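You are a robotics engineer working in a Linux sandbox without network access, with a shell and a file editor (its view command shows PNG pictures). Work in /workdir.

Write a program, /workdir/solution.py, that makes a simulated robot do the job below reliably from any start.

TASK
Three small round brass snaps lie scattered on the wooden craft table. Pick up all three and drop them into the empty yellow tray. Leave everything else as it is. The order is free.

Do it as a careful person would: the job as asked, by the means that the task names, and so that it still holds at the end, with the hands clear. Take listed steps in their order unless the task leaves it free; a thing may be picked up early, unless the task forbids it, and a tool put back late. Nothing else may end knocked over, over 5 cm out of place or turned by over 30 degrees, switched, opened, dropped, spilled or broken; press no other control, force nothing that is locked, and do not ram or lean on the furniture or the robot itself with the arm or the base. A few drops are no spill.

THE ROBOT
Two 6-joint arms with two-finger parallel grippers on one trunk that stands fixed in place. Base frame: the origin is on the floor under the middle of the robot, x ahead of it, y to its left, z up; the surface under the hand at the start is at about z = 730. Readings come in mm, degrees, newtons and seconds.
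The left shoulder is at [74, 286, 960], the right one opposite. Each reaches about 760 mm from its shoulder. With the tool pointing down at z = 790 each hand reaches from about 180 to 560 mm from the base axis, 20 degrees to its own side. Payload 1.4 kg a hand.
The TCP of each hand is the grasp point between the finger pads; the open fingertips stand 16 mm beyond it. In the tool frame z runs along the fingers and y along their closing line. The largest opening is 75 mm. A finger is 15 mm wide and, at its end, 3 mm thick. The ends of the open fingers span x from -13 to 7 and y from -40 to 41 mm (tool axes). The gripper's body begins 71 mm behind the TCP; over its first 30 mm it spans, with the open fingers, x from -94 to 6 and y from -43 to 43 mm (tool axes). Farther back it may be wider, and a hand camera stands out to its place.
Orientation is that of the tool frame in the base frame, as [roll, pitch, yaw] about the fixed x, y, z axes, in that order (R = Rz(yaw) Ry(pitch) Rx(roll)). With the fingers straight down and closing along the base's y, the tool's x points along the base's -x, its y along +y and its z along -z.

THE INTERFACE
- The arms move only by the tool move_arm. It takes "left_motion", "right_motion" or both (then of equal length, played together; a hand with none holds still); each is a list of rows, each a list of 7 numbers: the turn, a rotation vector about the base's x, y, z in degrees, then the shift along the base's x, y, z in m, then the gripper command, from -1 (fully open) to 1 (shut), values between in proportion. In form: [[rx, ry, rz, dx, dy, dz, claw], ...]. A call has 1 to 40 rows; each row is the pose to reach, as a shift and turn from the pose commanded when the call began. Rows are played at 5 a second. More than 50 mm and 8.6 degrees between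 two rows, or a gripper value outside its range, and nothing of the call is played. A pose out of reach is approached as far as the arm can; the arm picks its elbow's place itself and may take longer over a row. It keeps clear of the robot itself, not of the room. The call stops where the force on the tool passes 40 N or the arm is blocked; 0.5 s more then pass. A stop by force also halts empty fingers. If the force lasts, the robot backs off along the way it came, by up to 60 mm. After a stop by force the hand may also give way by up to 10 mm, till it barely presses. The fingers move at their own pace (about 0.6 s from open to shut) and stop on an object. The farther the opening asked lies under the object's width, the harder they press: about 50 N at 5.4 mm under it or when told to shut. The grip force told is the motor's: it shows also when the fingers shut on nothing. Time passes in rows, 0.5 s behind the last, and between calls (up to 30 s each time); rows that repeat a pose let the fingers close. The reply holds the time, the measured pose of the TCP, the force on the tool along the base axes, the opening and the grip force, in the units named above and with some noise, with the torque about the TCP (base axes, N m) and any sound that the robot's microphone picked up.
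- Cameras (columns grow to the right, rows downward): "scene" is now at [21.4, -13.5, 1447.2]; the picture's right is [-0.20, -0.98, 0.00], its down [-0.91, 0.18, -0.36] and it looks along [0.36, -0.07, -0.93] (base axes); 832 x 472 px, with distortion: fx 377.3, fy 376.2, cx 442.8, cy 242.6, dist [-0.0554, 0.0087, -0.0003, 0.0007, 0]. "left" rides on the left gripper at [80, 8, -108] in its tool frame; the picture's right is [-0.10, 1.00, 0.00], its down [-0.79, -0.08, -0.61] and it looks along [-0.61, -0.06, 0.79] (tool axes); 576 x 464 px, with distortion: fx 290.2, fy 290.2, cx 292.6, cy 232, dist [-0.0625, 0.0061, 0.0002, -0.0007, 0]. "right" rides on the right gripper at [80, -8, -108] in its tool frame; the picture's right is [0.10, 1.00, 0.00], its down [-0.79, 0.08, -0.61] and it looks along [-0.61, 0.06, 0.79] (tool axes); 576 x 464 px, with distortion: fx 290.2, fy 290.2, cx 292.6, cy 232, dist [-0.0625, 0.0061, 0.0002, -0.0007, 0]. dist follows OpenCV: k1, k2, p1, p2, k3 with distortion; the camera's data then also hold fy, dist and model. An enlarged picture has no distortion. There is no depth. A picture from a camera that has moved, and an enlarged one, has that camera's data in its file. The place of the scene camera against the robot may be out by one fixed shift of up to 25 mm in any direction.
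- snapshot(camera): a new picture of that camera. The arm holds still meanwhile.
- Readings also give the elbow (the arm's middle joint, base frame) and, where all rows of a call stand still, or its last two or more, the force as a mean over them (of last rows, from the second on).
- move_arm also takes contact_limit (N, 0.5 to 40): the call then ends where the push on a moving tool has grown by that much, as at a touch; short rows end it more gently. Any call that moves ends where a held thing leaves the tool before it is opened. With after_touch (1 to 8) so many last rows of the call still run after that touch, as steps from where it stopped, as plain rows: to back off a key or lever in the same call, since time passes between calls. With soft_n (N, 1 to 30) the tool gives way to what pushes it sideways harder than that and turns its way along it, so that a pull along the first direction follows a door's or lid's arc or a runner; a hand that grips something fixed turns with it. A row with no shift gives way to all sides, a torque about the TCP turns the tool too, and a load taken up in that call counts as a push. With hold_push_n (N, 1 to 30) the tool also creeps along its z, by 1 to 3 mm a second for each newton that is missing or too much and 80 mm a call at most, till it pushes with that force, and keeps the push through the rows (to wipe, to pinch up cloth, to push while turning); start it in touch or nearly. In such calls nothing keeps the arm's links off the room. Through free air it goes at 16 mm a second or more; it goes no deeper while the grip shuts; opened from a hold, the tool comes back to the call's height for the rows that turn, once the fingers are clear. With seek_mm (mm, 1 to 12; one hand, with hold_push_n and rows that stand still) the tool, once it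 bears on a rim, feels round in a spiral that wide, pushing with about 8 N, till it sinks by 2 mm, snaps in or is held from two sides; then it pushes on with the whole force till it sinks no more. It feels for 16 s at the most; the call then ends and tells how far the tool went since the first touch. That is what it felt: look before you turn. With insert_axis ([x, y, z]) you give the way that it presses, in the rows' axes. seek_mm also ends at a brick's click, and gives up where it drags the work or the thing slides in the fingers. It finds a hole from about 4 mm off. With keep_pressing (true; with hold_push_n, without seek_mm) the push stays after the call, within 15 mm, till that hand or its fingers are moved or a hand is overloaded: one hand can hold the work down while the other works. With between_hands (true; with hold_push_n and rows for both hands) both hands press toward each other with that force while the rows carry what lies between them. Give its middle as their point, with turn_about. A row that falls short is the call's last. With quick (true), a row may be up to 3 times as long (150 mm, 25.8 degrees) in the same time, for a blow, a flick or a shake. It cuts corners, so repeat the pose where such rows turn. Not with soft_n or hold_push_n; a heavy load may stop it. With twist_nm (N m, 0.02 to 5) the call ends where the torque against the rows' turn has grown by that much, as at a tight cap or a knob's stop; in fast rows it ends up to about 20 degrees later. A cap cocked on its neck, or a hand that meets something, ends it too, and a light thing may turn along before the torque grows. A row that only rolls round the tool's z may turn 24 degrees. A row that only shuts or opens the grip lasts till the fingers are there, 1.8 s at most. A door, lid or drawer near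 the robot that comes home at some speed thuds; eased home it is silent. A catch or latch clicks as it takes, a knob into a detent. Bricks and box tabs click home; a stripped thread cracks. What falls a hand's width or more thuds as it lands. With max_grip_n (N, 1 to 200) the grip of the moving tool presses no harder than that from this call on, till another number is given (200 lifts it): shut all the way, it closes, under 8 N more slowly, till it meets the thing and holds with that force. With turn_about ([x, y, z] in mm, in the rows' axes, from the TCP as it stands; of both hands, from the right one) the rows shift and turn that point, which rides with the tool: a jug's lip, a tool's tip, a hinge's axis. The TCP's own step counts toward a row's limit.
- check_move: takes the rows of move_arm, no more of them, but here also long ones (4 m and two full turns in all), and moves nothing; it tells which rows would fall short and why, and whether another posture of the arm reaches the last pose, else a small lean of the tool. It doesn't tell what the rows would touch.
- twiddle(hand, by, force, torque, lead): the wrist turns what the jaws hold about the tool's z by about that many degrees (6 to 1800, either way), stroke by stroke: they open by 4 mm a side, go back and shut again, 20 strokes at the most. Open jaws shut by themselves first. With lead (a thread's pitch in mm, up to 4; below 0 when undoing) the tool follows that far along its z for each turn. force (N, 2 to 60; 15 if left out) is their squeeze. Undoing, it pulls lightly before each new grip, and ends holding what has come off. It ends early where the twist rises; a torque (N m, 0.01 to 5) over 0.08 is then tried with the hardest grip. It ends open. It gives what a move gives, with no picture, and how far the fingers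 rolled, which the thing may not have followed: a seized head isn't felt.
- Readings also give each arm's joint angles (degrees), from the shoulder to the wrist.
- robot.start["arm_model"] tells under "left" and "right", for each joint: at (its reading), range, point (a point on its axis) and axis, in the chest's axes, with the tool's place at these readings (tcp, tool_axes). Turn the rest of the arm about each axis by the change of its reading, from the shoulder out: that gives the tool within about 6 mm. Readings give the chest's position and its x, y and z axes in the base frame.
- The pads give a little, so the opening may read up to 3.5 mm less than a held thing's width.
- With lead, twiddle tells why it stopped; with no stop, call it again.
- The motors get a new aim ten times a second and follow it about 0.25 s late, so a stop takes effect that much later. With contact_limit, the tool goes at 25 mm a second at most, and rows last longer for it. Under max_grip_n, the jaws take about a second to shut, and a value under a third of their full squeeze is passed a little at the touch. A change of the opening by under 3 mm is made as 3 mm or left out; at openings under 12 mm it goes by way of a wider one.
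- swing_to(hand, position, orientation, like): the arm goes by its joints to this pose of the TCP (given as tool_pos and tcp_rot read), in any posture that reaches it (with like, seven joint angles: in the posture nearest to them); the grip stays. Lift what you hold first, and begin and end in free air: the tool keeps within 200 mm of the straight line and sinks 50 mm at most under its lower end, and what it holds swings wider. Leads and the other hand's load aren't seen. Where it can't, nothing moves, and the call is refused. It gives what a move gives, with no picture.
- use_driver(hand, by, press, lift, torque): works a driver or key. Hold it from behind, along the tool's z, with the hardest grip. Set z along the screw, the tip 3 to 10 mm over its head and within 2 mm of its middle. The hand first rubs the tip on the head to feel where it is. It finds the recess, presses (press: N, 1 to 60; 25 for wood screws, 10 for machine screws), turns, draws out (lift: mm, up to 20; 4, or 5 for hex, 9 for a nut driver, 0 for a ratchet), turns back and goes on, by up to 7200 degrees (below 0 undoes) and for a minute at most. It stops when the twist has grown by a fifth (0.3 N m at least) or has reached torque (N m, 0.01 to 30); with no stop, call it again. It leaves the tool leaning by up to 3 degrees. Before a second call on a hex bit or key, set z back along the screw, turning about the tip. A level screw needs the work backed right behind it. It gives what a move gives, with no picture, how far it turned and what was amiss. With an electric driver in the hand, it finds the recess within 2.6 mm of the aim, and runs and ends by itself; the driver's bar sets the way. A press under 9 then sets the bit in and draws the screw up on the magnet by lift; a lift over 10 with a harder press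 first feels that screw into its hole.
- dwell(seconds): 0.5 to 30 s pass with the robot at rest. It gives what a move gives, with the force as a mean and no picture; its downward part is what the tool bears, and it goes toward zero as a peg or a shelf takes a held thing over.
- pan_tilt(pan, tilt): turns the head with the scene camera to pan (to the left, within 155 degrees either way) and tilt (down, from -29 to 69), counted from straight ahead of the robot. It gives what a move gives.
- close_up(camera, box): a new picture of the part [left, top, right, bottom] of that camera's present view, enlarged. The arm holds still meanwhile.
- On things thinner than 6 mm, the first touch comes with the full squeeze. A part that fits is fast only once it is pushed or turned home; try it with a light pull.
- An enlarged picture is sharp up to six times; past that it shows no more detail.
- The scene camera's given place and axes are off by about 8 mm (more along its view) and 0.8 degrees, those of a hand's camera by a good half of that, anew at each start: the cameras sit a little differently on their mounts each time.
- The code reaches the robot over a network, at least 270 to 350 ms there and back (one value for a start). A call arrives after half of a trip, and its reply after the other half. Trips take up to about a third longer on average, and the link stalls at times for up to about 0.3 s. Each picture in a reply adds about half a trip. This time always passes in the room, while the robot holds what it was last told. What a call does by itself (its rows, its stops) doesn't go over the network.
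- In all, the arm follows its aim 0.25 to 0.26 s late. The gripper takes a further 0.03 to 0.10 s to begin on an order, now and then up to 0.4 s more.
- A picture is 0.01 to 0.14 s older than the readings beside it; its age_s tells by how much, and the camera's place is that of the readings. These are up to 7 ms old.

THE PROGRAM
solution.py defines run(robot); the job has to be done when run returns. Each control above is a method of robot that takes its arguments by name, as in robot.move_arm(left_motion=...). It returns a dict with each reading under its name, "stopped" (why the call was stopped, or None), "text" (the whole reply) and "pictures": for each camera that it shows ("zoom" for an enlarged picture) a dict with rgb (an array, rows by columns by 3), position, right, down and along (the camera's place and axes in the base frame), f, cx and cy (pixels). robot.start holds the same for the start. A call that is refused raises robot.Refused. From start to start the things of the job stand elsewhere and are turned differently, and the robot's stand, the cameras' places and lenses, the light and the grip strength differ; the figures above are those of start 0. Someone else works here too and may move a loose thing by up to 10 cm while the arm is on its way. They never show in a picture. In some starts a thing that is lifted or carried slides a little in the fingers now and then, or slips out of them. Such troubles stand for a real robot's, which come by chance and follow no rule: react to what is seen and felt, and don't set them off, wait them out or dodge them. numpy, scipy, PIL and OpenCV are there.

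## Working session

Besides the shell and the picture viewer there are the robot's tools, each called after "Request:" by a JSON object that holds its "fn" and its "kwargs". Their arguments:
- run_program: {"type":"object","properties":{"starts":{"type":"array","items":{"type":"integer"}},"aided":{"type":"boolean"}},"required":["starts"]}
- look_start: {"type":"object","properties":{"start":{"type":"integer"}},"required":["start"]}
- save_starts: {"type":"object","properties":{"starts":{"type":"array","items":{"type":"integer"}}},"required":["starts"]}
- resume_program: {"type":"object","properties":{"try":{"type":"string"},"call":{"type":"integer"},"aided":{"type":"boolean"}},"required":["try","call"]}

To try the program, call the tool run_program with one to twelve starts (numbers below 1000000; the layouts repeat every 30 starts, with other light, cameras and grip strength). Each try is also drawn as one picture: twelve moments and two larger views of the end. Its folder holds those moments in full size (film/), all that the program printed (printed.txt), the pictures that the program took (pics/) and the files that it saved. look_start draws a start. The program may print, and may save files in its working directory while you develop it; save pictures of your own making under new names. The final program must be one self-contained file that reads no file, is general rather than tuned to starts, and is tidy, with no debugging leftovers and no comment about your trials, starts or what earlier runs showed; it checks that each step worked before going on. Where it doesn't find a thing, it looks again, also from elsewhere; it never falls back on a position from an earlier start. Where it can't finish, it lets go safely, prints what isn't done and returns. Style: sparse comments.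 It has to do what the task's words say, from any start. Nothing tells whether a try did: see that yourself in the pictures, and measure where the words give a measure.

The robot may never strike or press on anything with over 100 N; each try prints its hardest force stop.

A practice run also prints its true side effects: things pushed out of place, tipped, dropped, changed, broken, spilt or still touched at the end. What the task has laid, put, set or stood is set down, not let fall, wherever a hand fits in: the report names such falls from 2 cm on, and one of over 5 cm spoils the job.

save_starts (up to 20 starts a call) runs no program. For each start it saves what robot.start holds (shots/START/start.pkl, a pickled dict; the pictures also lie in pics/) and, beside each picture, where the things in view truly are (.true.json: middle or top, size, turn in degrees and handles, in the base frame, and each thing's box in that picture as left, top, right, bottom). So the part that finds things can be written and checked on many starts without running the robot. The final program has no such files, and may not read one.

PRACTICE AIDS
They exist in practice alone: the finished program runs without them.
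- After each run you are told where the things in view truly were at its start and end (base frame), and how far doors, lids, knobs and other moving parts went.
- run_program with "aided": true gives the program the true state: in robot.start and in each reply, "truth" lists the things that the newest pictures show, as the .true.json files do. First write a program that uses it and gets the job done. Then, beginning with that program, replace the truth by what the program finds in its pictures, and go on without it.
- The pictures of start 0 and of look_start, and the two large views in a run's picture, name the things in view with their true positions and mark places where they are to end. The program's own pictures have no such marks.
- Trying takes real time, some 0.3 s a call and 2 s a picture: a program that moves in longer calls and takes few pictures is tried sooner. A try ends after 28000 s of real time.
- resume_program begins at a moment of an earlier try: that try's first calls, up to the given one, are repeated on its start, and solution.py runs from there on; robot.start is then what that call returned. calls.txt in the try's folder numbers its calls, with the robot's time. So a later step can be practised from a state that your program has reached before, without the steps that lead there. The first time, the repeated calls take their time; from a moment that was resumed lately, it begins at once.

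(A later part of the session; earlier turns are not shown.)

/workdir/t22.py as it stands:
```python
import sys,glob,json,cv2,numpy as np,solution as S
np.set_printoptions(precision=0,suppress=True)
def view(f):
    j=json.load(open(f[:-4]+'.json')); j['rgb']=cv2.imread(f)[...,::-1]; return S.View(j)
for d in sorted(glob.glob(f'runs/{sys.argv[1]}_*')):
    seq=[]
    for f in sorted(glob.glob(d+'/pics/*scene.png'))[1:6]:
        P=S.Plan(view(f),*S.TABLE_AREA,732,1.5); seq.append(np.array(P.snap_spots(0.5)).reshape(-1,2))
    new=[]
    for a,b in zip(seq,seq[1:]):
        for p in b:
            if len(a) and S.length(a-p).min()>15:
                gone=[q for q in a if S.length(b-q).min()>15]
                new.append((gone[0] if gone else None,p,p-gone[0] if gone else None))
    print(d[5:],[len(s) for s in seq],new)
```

View /workdir/runs/030_start77711/film.png

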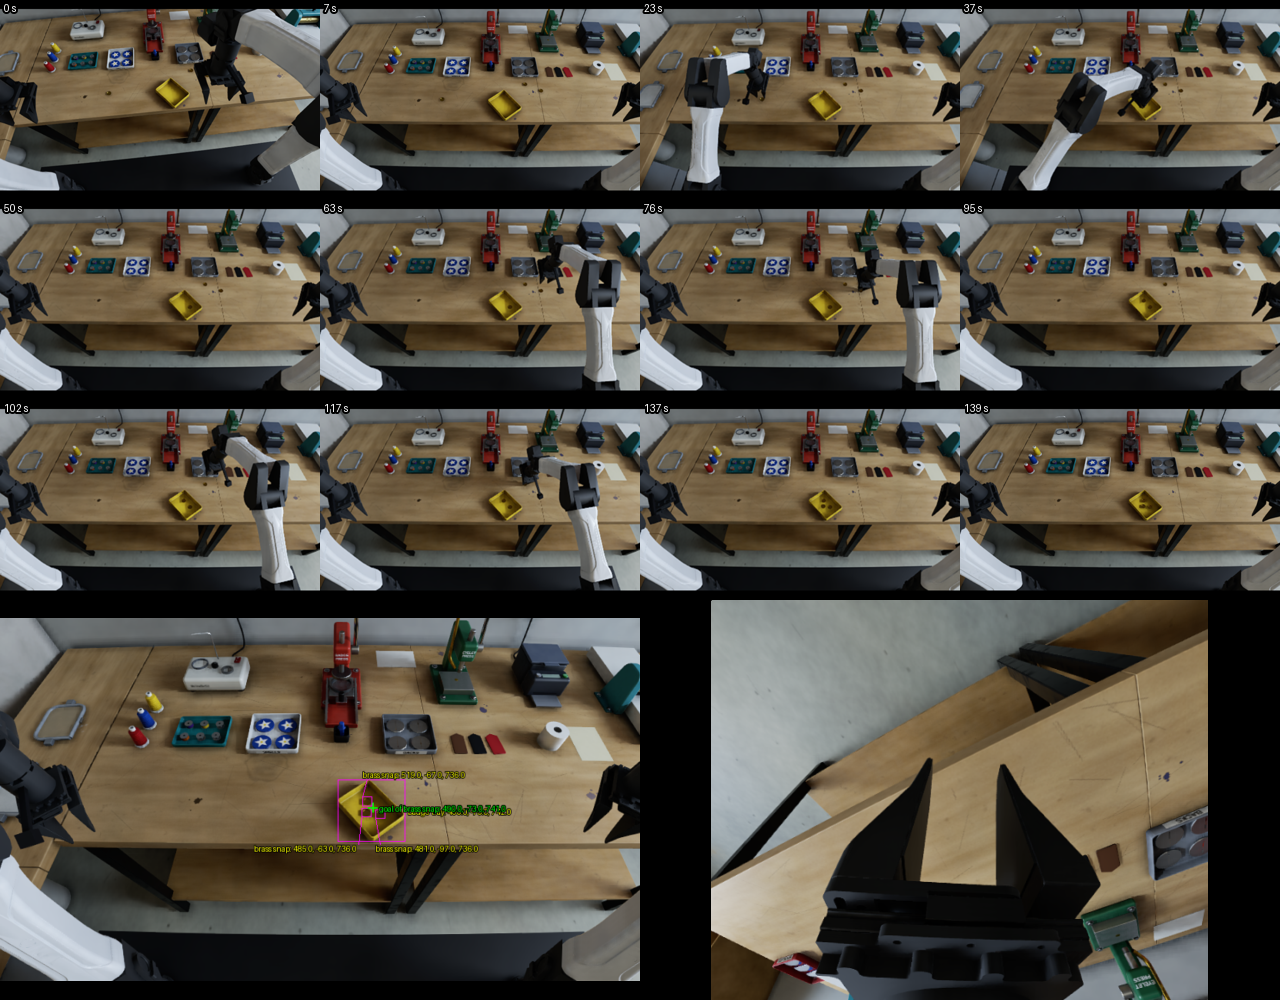

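Request:
{"fn": "run_program", "kwargs": {"starts": [902101,815032,640213,553394,471575,389756,207937,126118,934299,752480,660661,578842]}}

```text
start 902101: the program ran to its end; ended at 146 s after 88 calls; force stops 0; side effects: none; picture: runs/031_start902101/film.png
truly, at the start (base frame, mm): brass snap middle [507.0, 263.0, 732.0], turned 19.0 degrees; badge tray middle [475.0, 89.0, 742.0], turned 59.0 degrees; brass snap middle [559.0, -151.0, 732.0], turned -20.0 degrees; brass snap middle [488.0, -55.0, 732.0], turned 121.0 degrees; pin back middle [675.0, -115.0, 736.0], turned 0.0 degrees; pin back middle [676.0, -184.0, 736.0], turned 0.0 degrees; thread cone middle [680.0, 650.0, 762.0], turned 0.0 degrees; full bobbin middle [695.0, 518.0, 740.0], turned 0.0 degrees; empty bobbin middle [695.0, 470.0, 740.0], turned 0.0 degrees; plotter pen middle [700.0, 50.0, 763.0], turned 0.0 degrees; pin back tray middle [710.0, -150.0, 740.0], turned -90.0 degrees
truly, at the end (base frame, mm): brass snap middle [472.0, 55.0, 736.0], turned -2.0 degrees; badge tray middle [475.0, 89.0, 742.0], turned 59.0 degrees; brass snap middle [463.0, 93.0, 736.0], turned 21.0 degrees; brass snap middle [499.0, 104.0, 736.0], turned 134.0 degrees; empty bobbin middle [695.0, 470.0, 740.0], turned 0.0 degrees; full bobbin middle [695.0, 518.0, 740.0], turned 0.0 degrees; leather tag middle [681.0, -410.0, 731.0], turned 8.0 degrees; label roll middle [690.0, -580.0, 758.0], turned 0.0 degrees; empty bobbin middle [696.0, 423.0, 740.0], turned 0.0 degrees; thread cone middle [680.0, 650.0, 762.0], turned 0.0 degrees; leather tag middle [681.0, -355.0, 731.0], turned 4.0 degrees; bobbin tray middle [720.0, 470.0, 737.0], turned -90.0 degrees
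truly, parts that move: badge press ram slides from 0 (shut) to 36 (open) mm: -0 at the start, -0 to -0 on the way, -0 at the end; badge press die table slides from 0 (shut) to 100 (open) mm: 0 at the start, 0 to 0 on the way, 0 at the end
Done: the snaps are in the tray.

start 815032: the program ran to its end; ended at 142 s after 87 calls; force stops 0; side effects: none; picture: runs/031_start815032/film.png
truly, at the start (base frame, mm): brass snap middle [536.0, 213.0, 732.0], turned -99.0 degrees; badge tray middle [455.0, -36.0, 742.0], turned 156.0 degrees; brass snap middle [538.0, -270.0, 732.0], turned -45.0 degrees; brass snap middle [535.0, -323.0, 732.0], turned 91.0 degrees; pin back middle [676.0, -234.0, 736.0], turned 0.0 degrees; pin back middle [675.0, -165.0, 736.0], turned 0.0 degrees; plotter pen middle [700.0, 0.0, 763.0], turned 0.0 degrees; badge shell middle [676.0, 166.0, 736.0], turned 0.0 degrees; pen cup middle [700.0, 0.0, 745.0], turned 0.0 degrees; leather tag middle [681.0, -350.0, 731.0], turned 0.0 degrees; pin back tray middle [710.0, -200.0, 740.0], turned -90.0 degrees; badge shell middle [675.0, 235.0, 736.0], turned 0.0 degrees
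truly, at the end (base frame, mm): brass snap middle [451.0, -49.0, 736.0], turned -130.0 degrees; badge tray middle [455.0, -36.0, 742.0], turned 156.0 degrees; brass snap middle [436.0, -15.0, 736.0], turned -11.0 degrees; brass snap middle [481.0, -37.0, 736.0], turned 127.0 degrees; leather tag middle [681.0, -460.0, 731.0], turned 8.0 degrees; thread cone middle [680.0, 600.0, 762.0], turned 0.0 degrees; leather tag middle [681.0, -405.0, 731.0], turned 4.0 degrees; full bobbin middle [695.0, 468.0, 740.0], turned 0.0 degrees; empty bobbin middle [695.0, 420.0, 740.0], turned 0.0 degrees; leather tag middle [681.0, -350.0, 731.0], turned 0.0 degrees; label roll middle [690.0, -630.0, 758.0], turned 0.0 degrees; empty bobbin middle [696.0, 373.0, 740.0], turned 0.0 degrees
truly, parts that move: eyelet press ram slides from 0 (shut) to 31 (open) mm: -0 at the start, -0 to -0 on the way, -0 at the end
Done: the snaps are in the tray.

start 640213: the program ran to its end; ended at 167 s after 98 calls; force stops 0; side effects: none; picture: runs/031_start640213/film.png
truly, at the start (base frame, mm): brass snap middle [470.0, 166.0, 732.0], turned 57.0 degrees; badge tray middle [481.0, 52.0, 742.0], turned 29.0 degrees; brass snap middle [532.0, -142.0, 732.0], turned -36.0 degrees; brass snap middle [422.0, -162.0, 732.0], turned 84.0 degrees; pin back middle [725.0, -165.0, 736.0], turned 0.0 degrees; pin back middle [726.0, -234.0, 736.0], turned 0.0 degrees
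truly, at the end (base frame, mm): brass snap middle [510.0, 54.0, 736.0], turned 39.0 degrees; badge tray middle [481.0, 52.0, 742.0], turned 29.0 degrees; brass snap middle [476.0, 63.0, 736.0], turned -15.0 degrees; brass snap middle [466.0, 28.0, 736.0], turned 106.0 degrees
Trying again: the snap has gone from under the hand
Done: the snaps are in the tray.

start 553394: the program ran to its end; ended at 148 s after 85 calls; force stops 0; side effects: none; picture: runs/031_start553394/film.png
truly, at the start (base frame, mm): brass snap middle [466.0, 290.0, 732.0], turned -56.0 degrees; badge tray middle [482.0, 30.0, 742.0], turned 18.0 degrees; brass snap middle [371.0, -168.0, 732.0], turned 143.0 degrees; brass snap middle [404.0, -126.0, 732.0], turned 33.0 degrees; pin back middle [625.0, -165.0, 736.0], turned 0.0 degrees; pin back middle [626.0, -234.0, 736.0], turned 0.0 degrees; pin back tray middle [660.0, -200.0, 740.0], turned -90.0 degrees; plotter pen middle [650.0, 0.0, 763.0], turned 0.0 degrees; leather tag middle [631.0, -350.0, 731.0], turned 0.0 degrees; pin back middle [696.0, -166.0, 736.0], turned 0.0 degrees; badge shell middle [626.0, 166.0, 736.0], turned 0.0 degrees; pin back middle [695.0, -236.0, 736.0], turned 0.0 degrees; pen cup middle [650.0, 0.0, 745.0], turned 0.0 degrees; badge shell middle [625.0, 235.0, 736.0], turned 0.0 degrees; leather tag middle [631.0, -405.0, 731.0], turned 4.0 degrees; shell tray middle [660.0, 200.0, 740.0], turned -90.0 degrees
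truly, at the end (base frame, mm): brass snap middle [477.0, 41.0, 736.0], turned -102.0 degrees; badge tray middle [482.0, 30.0, 742.0], turned 18.0 degrees; brass snap middle [461.0, 11.0, 736.0], turned 153.0 degrees; brass snap middle [513.0, 28.0, 736.0], turned 42.0 degrees; leather tag middle [631.0, -460.0, 731.0], turned 8.0 degrees; thread cone middle [630.0, 600.0, 762.0], turned 0.0 degrees; leather tag middle [631.0, -405.0, 731.0], turned 4.0 degrees; full bobbin middle [645.0, 468.0, 740.0], turned 0.0 degrees; empty bobbin middle [645.0, 420.0, 740.0], turned 0.0 degrees; leather tag middle [631.0, -350.0, 731.0], turned 0.0 degrees; label roll middle [640.0, -630.0, 758.0], turned 0.0 degrees; empty bobbin middle [646.0, 373.0, 740.0], turned 0.0 degrees; bobbin tray middle [670.0, 420.0, 737.0], turned -90.0 degrees; full bobbin middle [697.0, 468.0, 740.0], turned 0.0 degrees; full bobbin middle [696.0, 419.0, 740.0], turned 0.0 degrees; empty bobbin middle [695.0, 371.0, 740.0], turned 0.0 degrees
Done: the snaps are in the tray.

start 471575: the program ran to its end; ended at 134 s after 82 calls; force stops 0; side effects: none; picture: runs/031_start471575/film.png
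truly, at the start (base frame, mm): brass snap middle [487.0, 84.0, 732.0], turned 84.0 degrees; badge tray middle [540.0, -51.0, 742.0], turned -91.0 degrees; brass snap middle [565.0, -198.0, 732.0], turned -177.0 degrees; brass snap middle [591.0, -228.0, 732.0], turned 79.0 degrees; pin back middle [675.0, -165.0, 736.0], turned 0.0 degrees; pin back middle [676.0, -234.0, 736.0], turned 0.0 degrees; pin back tray middle [710.0, -200.0, 740.0], turned -90.0 degrees; leather tag middle [681.0, -350.0, 731.0], turned 0.0 degrees; plotter pen middle [700.0, 0.0, 763.0], turned 0.0 degrees; leather tag middle [681.0, -405.0, 731.0], turned 4.0 degrees
truly, at the end (base frame, mm): brass snap middle [537.0, -29.0, 736.0], turned 79.0 degrees; badge tray middle [540.0, -51.0, 742.0], turned -91.0 degrees; brass snap middle [557.0, -74.0, 736.0], turned -137.0 degrees; brass snap middle [525.0, -64.0, 736.0], turned 93.0 degrees; leather tag middle [681.0, -460.0, 731.0], turned 8.0 degrees; leather tag middle [681.0, -405.0, 731.0], turned 4.0 degrees; thread cone middle [680.0, 600.0, 762.0], turned 0.0 degrees; full bobbin middle [695.0, 468.0, 740.0], turned 0.0 degrees; empty bobbin middle [695.0, 420.0, 740.0], turned 0.0 degrees; leather tag middle [681.0, -350.0, 731.0], turned 0.0 degrees; label roll middle [690.0, -630.0, 758.0], turned 0.0 degrees; empty bobbin middle [696.0, 373.0, 740.0], turned 0.0 degrees
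truly, parts that move: badge press ram slides from 0 (shut) to 36 (open) mm: -0 at the start, -0 to -0 on the way, -0 at the end; badge press die table slides from 0 (shut) to 100 (open) mm: 0 at the start, 0 to 0 on the way, 0 at the end; eyelet press ram slides from 0 (shut) to 31 (open) mm: -0 at the start, -0 to -0 on the way, -0 at the end
Trying again: the left arm was stopped: stopped in row 8 (left hand): the held thing left the tool; the commanded pose is now the measured one
Done: the snaps are in the tray.

start 389756: the program ran to its end; ended at 167 s after 96 calls; force stops 0; side effects: none; picture: runs/031_start389756/film.png
truly, at the start (base frame, mm): brass snap middle [436.0, 211.0, 732.0], turned -151.0 degrees; badge tray middle [401.0, 26.0, 742.0], turned 102.0 degrees; brass snap middle [474.0, -115.0, 732.0], turned 18.0 degrees; brass snap middle [513.0, -302.0, 732.0], turned -103.0 degrees; pin back middle [675.0, -165.0, 736.0], turned 0.0 degrees; pin back middle [676.0, -234.0, 736.0], turned 0.0 degrees; pin back tray middle [710.0, -200.0, 740.0], turned -90.0 degrees; plotter pen middle [700.0, 0.0, 763.0], turned 0.0 degrees; leather tag middle [681.0, -350.0, 731.0], turned 0.0 degrees; pen cup middle [700.0, 0.0, 745.0], turned 0.0 degrees; pin back middle [746.0, -166.0, 736.0], turned 0.0 degrees; pin back middle [745.0, -236.0, 736.0], turned 0.0 degrees; badge shell middle [676.0, 166.0, 736.0], turned 0.0 degrees
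truly, at the end (base frame, mm): brass snap middle [392.0, 22.0, 736.0], turned -108.0 degrees; badge tray middle [401.0, 26.0, 742.0], turned 102.0 degrees; brass snap middle [407.0, 55.0, 736.0], turned 40.0 degrees; brass snap middle [417.0, 4.0, 736.0], turned -85.0 degrees; leather tag middle [681.0, -460.0, 731.0], turned 8.0 degrees; thread cone middle [680.0, 600.0, 762.0], turned 0.0 degrees; leather tag middle [681.0, -405.0, 731.0], turned 4.0 degrees; full bobbin middle [695.0, 468.0, 740.0], turned 0.0 degrees; empty bobbin middle [695.0, 420.0, 740.0], turned 0.0 degrees; label roll middle [690.0, -630.0, 758.0], turned 0.0 degrees; leather tag middle [681.0, -350.0, 731.0], turned 0.0 degrees; empty bobbin middle [696.0, 373.0, 740.0], turned 0.0 degrees
Trying again: the snap has gone from under the hand
Done: the snaps are in the tray.

start 207937: the program ran to its end; ended at 141 s after 85 calls; force stops 0; side effects: none; picture: runs/031_start207937/film.png
truly, at the start (base frame, mm): brass snap middle [440.0, 233.0, 732.0], turned -36.0 degrees; badge tray middle [533.0, 2.0, 742.0], turned 70.0 degrees; brass snap middle [387.0, -245.0, 732.0], turned 162.0 degrees; brass snap middle [418.0, -326.0, 732.0], turned -151.0 degrees; pin back middle [626.0, -234.0, 736.0], turned 0.0 degrees; leather tag middle [631.0, -350.0, 731.0], turned 0.0 degrees; pin back middle [625.0, -165.0, 736.0], turned 0.0 degrees; badge shell middle [626.0, 166.0, 736.0], turned 0.0 degrees; plotter pen middle [650.0, 0.0, 763.0], turned 0.0 degrees; leather tag middle [631.0, -405.0, 731.0], turned 4.0 degrees; pin back tray middle [660.0, -200.0, 740.0], turned -90.0 degrees; pen cup middle [650.0, 0.0, 745.0], turned 0.0 degrees; badge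 shell middle [625.0, 235.0, 736.0], turned 0.0 degrees; leather tag middle [631.0, -460.0, 731.0], turned 8.0 degrees; pin back middle [695.0, -236.0, 736.0], turned 0.0 degrees; shell tray middle [660.0, 200.0, 740.0], turned -90.0 degrees
truly, at the end (base frame, mm): brass snap middle [521.0, 7.0, 736.0], turned -54.0 degrees; badge tray middle [533.0, 2.0, 742.0], turned 70.0 degrees; brass snap middle [532.0, -26.0, 736.0], turned -180.0 degrees; brass snap middle [553.0, 22.0, 736.0], turned -123.0 degrees; thread cone middle [630.0, 600.0, 762.0], turned 0.0 degrees; full bobbin middle [645.0, 468.0, 740.0], turned 0.0 degrees; leather tag middle [631.0, -460.0, 731.0], turned 8.0 degrees; empty bobbin middle [645.0, 420.0, 740.0], turned 0.0 degrees; leather tag middle [631.0, -405.0, 731.0], turned 4.0 degrees; empty bobbin middle [646.0, 373.0, 740.0], turned 0.0 degrees; label roll middle [640.0, -630.0, 758.0], turned 0.0 degrees; leather tag middle [631.0, -350.0, 731.0], turned 0.0 degrees; bobbin tray middle [670.0, 420.0, 737.0], turned -90.0 degrees; full bobbin middle [697.0, 468.0, 740.0], turned 0.0 degrees; full bobbin middle [696.0, 419.0, 740.0], turned 0.0 degrees; empty bobbin middle [695.0, 371.0, 740.0], turned 0.0 degrees
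truly, parts that move: badge press die table slides from 0 (shut) to 100 (open) mm: 0 at the start, 0 to 0 on the way, 0 at the end
Done: the snaps are in the tray.

start 126118: the program ran to its end; ended at 160 s after 96 calls; force stops 0; side effects: none; picture: runs/031_start126118/film.png
truly, at the start (base frame, mm): brass snap middle [426.0, 199.0, 732.0], turned -133.0 degrees; badge tray middle [449.0, -25.0, 742.0], turned 133.0 degrees; brass snap middle [482.0, -221.0, 732.0], turned -179.0 degrees; brass snap middle [526.0, -173.0, 732.0], turned 147.0 degrees; pin back middle [676.0, -184.0, 736.0], turned 0.0 degrees; pin back middle [675.0, -115.0, 736.0], turned 0.0 degrees; leather tag middle [681.0, -300.0, 731.0], turned 0.0 degrees; pin back tray middle [710.0, -150.0, 740.0], turned -90.0 degrees
truly, at the end (base frame, mm): brass snap middle [476.0, -37.0, 736.0], turned -150.0 degrees; badge tray middle [450.0, -25.0, 742.0], turned 133.0 degrees; brass snap middle [442.0, 1.0, 736.0], turned -153.0 degrees; brass snap middle [440.0, -33.0, 736.0], turned 167.0 degrees; leather tag middle [681.0, -410.0, 731.0], turned 8.0 degrees; label roll middle [690.0, -580.0, 758.0], turned 0.0 degrees; full bobbin middle [695.0, 518.0, 740.0], turned 0.0 degrees; empty bobbin middle [695.0, 470.0, 740.0], turned 0.0 degrees; empty bobbin middle [696.0, 423.0, 740.0], turned 0.0 degrees; thread cone middle [680.0, 650.0, 762.0], turned 0.0 degrees; leather tag middle [681.0, -355.0, 731.0], turned 4.0 degrees; bobbin tray middle [720.0, 470.0, 737.0], turned -90.0 degrees
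Trying again: the snap has gone from under the hand
Done: the snaps are in the tray.

start 934299: the program ran to its end; ended at 148 s after 85 calls; force stops 0; side effects: none; picture: runs/031_start934299/film.png
truly, at the start (base frame, mm): brass snap middle [512.0, 230.0, 732.0], turned 146.0 degrees; badge tray middle [457.0, -54.0, 742.0], turned 37.0 degrees; brass snap middle [505.0, -263.0, 732.0], turned 93.0 degrees; brass snap middle [452.0, -172.0, 732.0], turned -9.0 degrees; pin back middle [675.0, -165.0, 736.0], turned 0.0 degrees; pin back middle [676.0, -234.0, 736.0], turned 0.0 degrees; badge shell middle [676.0, 166.0, 736.0], turned 0.0 degrees; pin back tray middle [710.0, -200.0, 740.0], turned -90.0 degrees; plotter pen middle [700.0, 0.0, 763.0], turned 0.0 degrees; leather tag middle [681.0, -350.0, 731.0], turned 0.0 degrees; pen cup middle [700.0, 0.0, 745.0], turned 0.0 degrees; badge shell middle [675.0, 235.0, 736.0], turned 0.0 degrees; pin back middle [746.0, -166.0, 736.0], turned 0.0 degrees; pin back middle [745.0, -236.0, 736.0], turned 0.0 degrees; shell tray middle [710.0, 200.0, 740.0], turned -90.0 degrees; leather tag middle [681.0, -405.0, 731.0], turned 4.0 degrees
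truly, at the end (base frame, mm): brass snap middle [486.0, -49.0, 736.0], turned 119.0 degrees; badge tray middle [457.0, -54.0, 742.0], turned 37.0 degrees; brass snap middle [443.0, -80.0, 736.0], turned 119.0 degrees; brass snap middle [449.0, -44.0, 736.0], turned 60.0 degrees; leather tag middle [681.0, -460.0, 731.0], turned 8.0 degrees; thread cone middle [680.0, 600.0, 762.0], turned 0.0 degrees; leather tag middle [681.0, -405.0, 731.0], turned 4.0 degrees; full bobbin middle [695.0, 468.0, 740.0], turned 0.0 degrees; empty bobbin middle [695.0, 420.0, 740.0], turned 0.0 degrees; leather tag middle [681.0, -350.0, 731.0], turned 0.0 degrees; label roll middle [690.0, -630.0, 758.0], turned 0.0 degrees; empty bobbin middle [696.0, 373.0, 740.0], turned 0.0 degrees
Done: the snaps are in the tray.

start 752480: the program ran to its end; ended at 160 s after 96 calls; force stops 0; side effects: none; picture: runs/031_start752480/film.png
truly, at the start (base frame, mm): brass snap middle [567.0, 236.0, 732.0], turned 74.0 degrees; badge tray middle [452.0, 108.0, 742.0], turned -142.0 degrees; brass snap middle [436.0, -175.0, 732.0], turned -121.0 degrees; brass snap middle [491.0, -104.0, 732.0], turned -108.0 degrees; pin back middle [675.0, -165.0, 736.0], turned 0.0 degrees
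truly, at the end (base frame, mm): brass snap middle [445.0, 117.0, 736.0], turned 55.0 degrees; badge tray middle [452.0, 108.0, 742.0], turned -142.0 degrees; brass snap middle [437.0, 81.0, 736.0], turned -104.0 degrees; brass snap middle [478.0, 115.0, 736.0], turned -86.0 degrees; leather tag middle [681.0, -460.0, 731.0], turned 8.0 degrees; thread cone middle [680.0, 600.0, 762.0], turned 0.0 degrees; full bobbin middle [695.0, 468.0, 740.0], turned 0.0 degrees; leather tag middle [681.0, -405.0, 731.0], turned 4.0 degrees; empty bobbin middle [695.0, 420.0, 740.0], turned 0.0 degrees; label roll middle [690.0, -630.0, 758.0], turned 0.0 degrees; leather tag middle [681.0, -350.0, 731.0], turned 0.0 degrees; empty bobbin middle [696.0, 373.0, 740.0], turned 0.0 degrees
Trying again: the snap has gone from under the hand
Done: the snaps are in the tray.

start 660661: the program ran to its end; ended at 139 s after 85 calls; force stops 0; side effects: none; picture: runs/031_start660661/film.png
truly, at the start (base frame, mm): brass snap middle [507.0, 263.0, 732.0], turned 19.0 degrees; badge tray middle [475.0, 89.0, 742.0], turned 59.0 degrees; brass snap middle [559.0, -151.0, 732.0], turned -20.0 degrees; brass snap middle [488.0, -55.0, 732.0], turned 121.0 degrees; badge shell middle [676.0, 216.0, 736.0], turned 0.0 degrees; badge shell middle [675.0, 285.0, 736.0], turned 0.0 degrees; plotter pen middle [700.0, 50.0, 763.0], turned 0.0 degrees; pen cup middle [700.0, 50.0, 745.0], turned 0.0 degrees; shell tray middle [710.0, 250.0, 740.0], turned -90.0 degrees; pin back middle [675.0, -115.0, 736.0], turned 0.0 degrees; pin back middle [676.0, -184.0, 736.0], turned 0.0 degrees; badge shell middle [745.0, 214.0, 736.0], turned 0.0 degrees
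truly, at the end (base frame, mm): brass snap middle [474.0, 55.0, 736.0], turned -1.0 degrees; badge tray middle [475.0, 89.0, 742.0], turned 59.0 degrees; brass snap middle [468.0, 97.0, 736.0], turned 23.0 degrees; brass snap middle [499.0, 107.0, 736.0], turned 133.0 degrees; empty bobbin middle [695.0, 470.0, 740.0], turned 0.0 degrees; full bobbin middle [695.0, 518.0, 740.0], turned 0.0 degrees; leather tag middle [681.0, -410.0, 731.0], turned 8.0 degrees; empty bobbin middle [696.0, 423.0, 740.0], turned 0.0 degrees; label roll middle [690.0, -580.0, 758.0], turned 0.0 degrees; thread cone middle [680.0, 650.0, 762.0], turned 0.0 degrees; leather tag middle [681.0, -355.0, 731.0], turned 4.0 degrees; bobbin tray middle [720.0, 470.0, 737.0], turned -90.0 degrees; badge shell middle [675.0, 285.0, 736.0], turned 0.0 degrees
truly, parts that move: badge press ram slides from 0 (shut) to 36 (open) mm: -0 at the start, -0 to -0 on the way, -0 at the end; badge press die table slides from 0 (shut) to 100 (open) mm: 0 at the start, 0 to 0 on the way, 0 at the end
Done: the snaps are in the tray.

start 578842: the program ran to its end; ended at 145 s after 85 calls; force stops 0; side effects: none; picture: runs/031_start578842/film.png
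truly, at the start (base frame, mm): brass snap middle [536.0, 213.0, 732.0], turned -99.0 degrees; badge tray middle [455.0, -36.0, 742.0], turned 156.0 degrees; brass snap middle [538.0, -270.0, 732.0], turned -45.0 degrees; brass snap middle [535.0, -323.0, 732.0], turned 91.0 degrees; pin back middle [676.0, -234.0, 736.0], turned 0.0 degrees; leather tag middle [681.0, -350.0, 731.0], turned 0.0 degrees; pin back middle [675.0, -165.0, 736.0], turned 0.0 degrees; leather tag middle [681.0, -405.0, 731.0], turned 4.0 degrees; pin back tray middle [710.0, -200.0, 740.0], turned -90.0 degrees; pin back middle [745.0, -236.0, 736.0], turned 0.0 degrees
truly, at the end (base frame, mm): brass snap middle [432.0, -13.0, 736.0], turned -129.0 degrees; badge tray middle [455.0, -36.0, 742.0], turned 156.0 degrees; brass snap middle [450.0, -47.0, 736.0], turned -15.0 degrees; brass snap middle [484.0, -33.0, 736.0], turned 127.0 degrees; leather tag middle [681.0, -460.0, 731.0], turned 8.0 degrees; thread cone middle [680.0, 600.0, 762.0], turned 0.0 degrees; leather tag middle [681.0, -405.0, 731.0], turned 4.0 degrees; full bobbin middle [695.0, 468.0, 740.0], turned 0.0 degrees; empty bobbin middle [695.0, 420.0, 740.0], turned 0.0 degrees; leather tag middle [681.0, -350.0, 731.0], turned 0.0 degrees; label roll middle [690.0, -630.0, 758.0], turned 0.0 degrees; empty bobbin middle [696.0, 373.0, 740.0], turned 0.0 degrees
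truly, parts that move: eyelet press ram slides from 0 (shut) to 31 (open) mm: -0 at the start, -0 to -0 on the way, -0 at the end
Done: the snaps are in the tray.
```

```bash
cd /workdir && for r in 029 030 031; do python3 t22.py $r | grep -v "\[\]$" ; done; grep -l "gone from" runs/029*/printed.txt runs/030*/printed.txt runs/031*/printed.txt | wc -l; grep -h "Trying\|Not done" runs/029*/printed.txt runs/030*/printed.txt runs/031*/printed.txt | cut -c1-100 | sort | uniq -c; cmp solution.py final_v5.py && echo same; grep -n "#D\|open(\|pickle\|truth" solution.py
```

```text
029_start4503 [3, 3, 2, 1, 0] [(array([ 383., -246.]), array([ 366., -190.]), array([-16.,  57.]))]
029_start4505 [3, 3, 2, 1, 0] [(array([491.,  76.]), array([563.,  88.]), array([72., 12.]))]
030_start77713 [3, 3, 2, 1, 0] [(array([ 416., -161.]), array([ 458., -240.]), array([ 42., -80.]))]
030_start77729 [3, 3, 2, 1, 0] [(array([474., 211.]), array([461., 132.]), array([-14., -80.]))]
031_start126118 [3, 3, 2, 1, 0] [(array([418., 196.]), array([449., 246.]), array([32., 50.]))]
031_start389756 [3, 3, 2, 1, 0] [(array([430., 218.]), array([396., 142.]), array([-33., -76.]))]
031_start640213 [3, 3, 2, 1, 0] [(array([ 408., -180.]), array([ 478., -168.]), array([69., 12.]))]
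031_start752480 [3, 3, 2, 1, 0] [(array([ 443., -146.]), array([400., -71.]), array([-44.,  75.]))]
8
      1 Trying again: the left arm was stopped: stopped in row 8 (left hand): the held thing left the tool; 
      8 Trying again: the snap has gone from under the hand
same
```

View /workdir/runs/031_start471575/film.png

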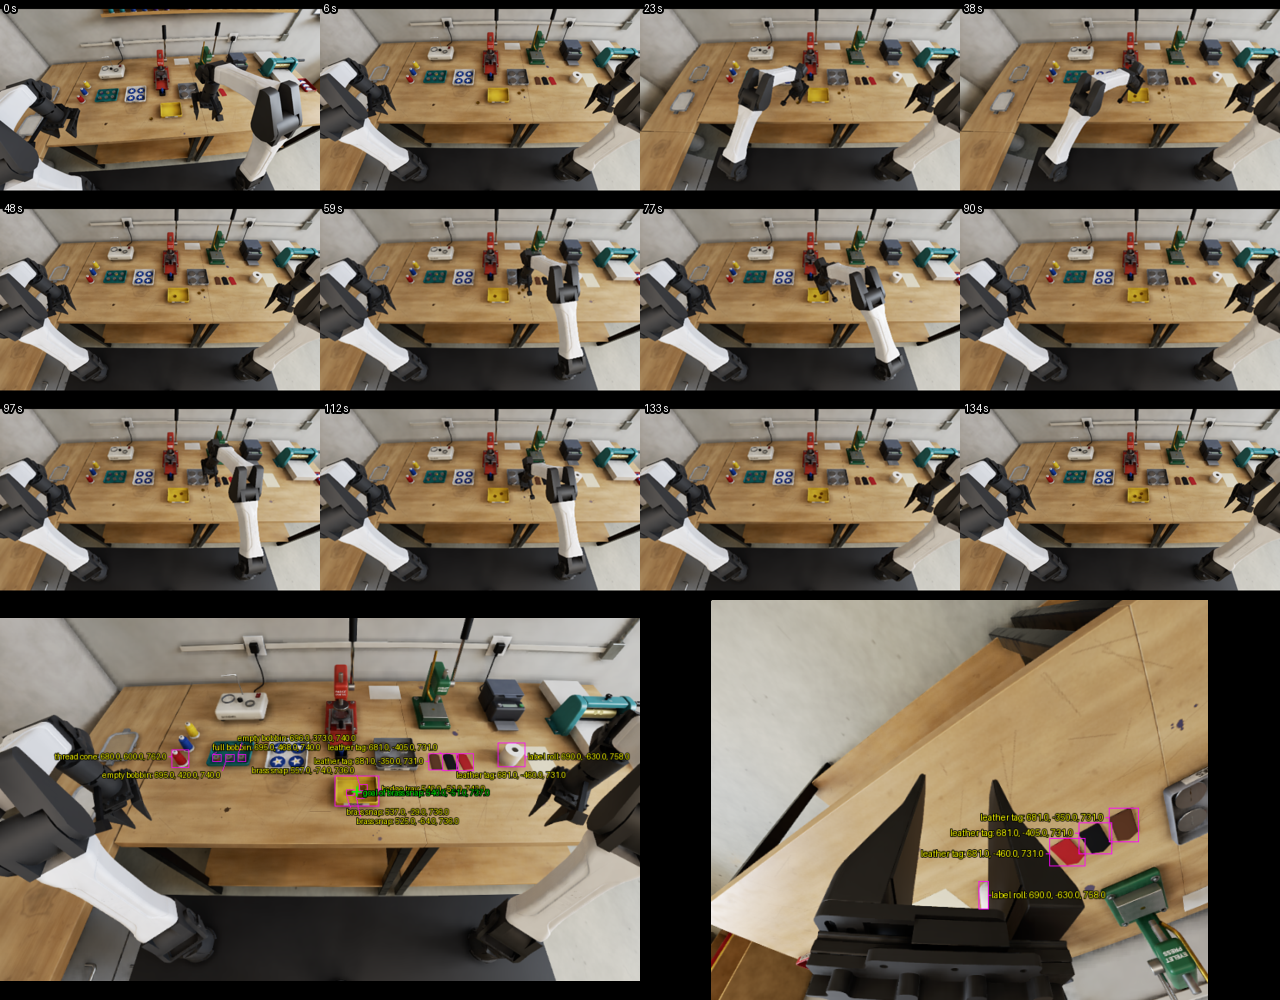

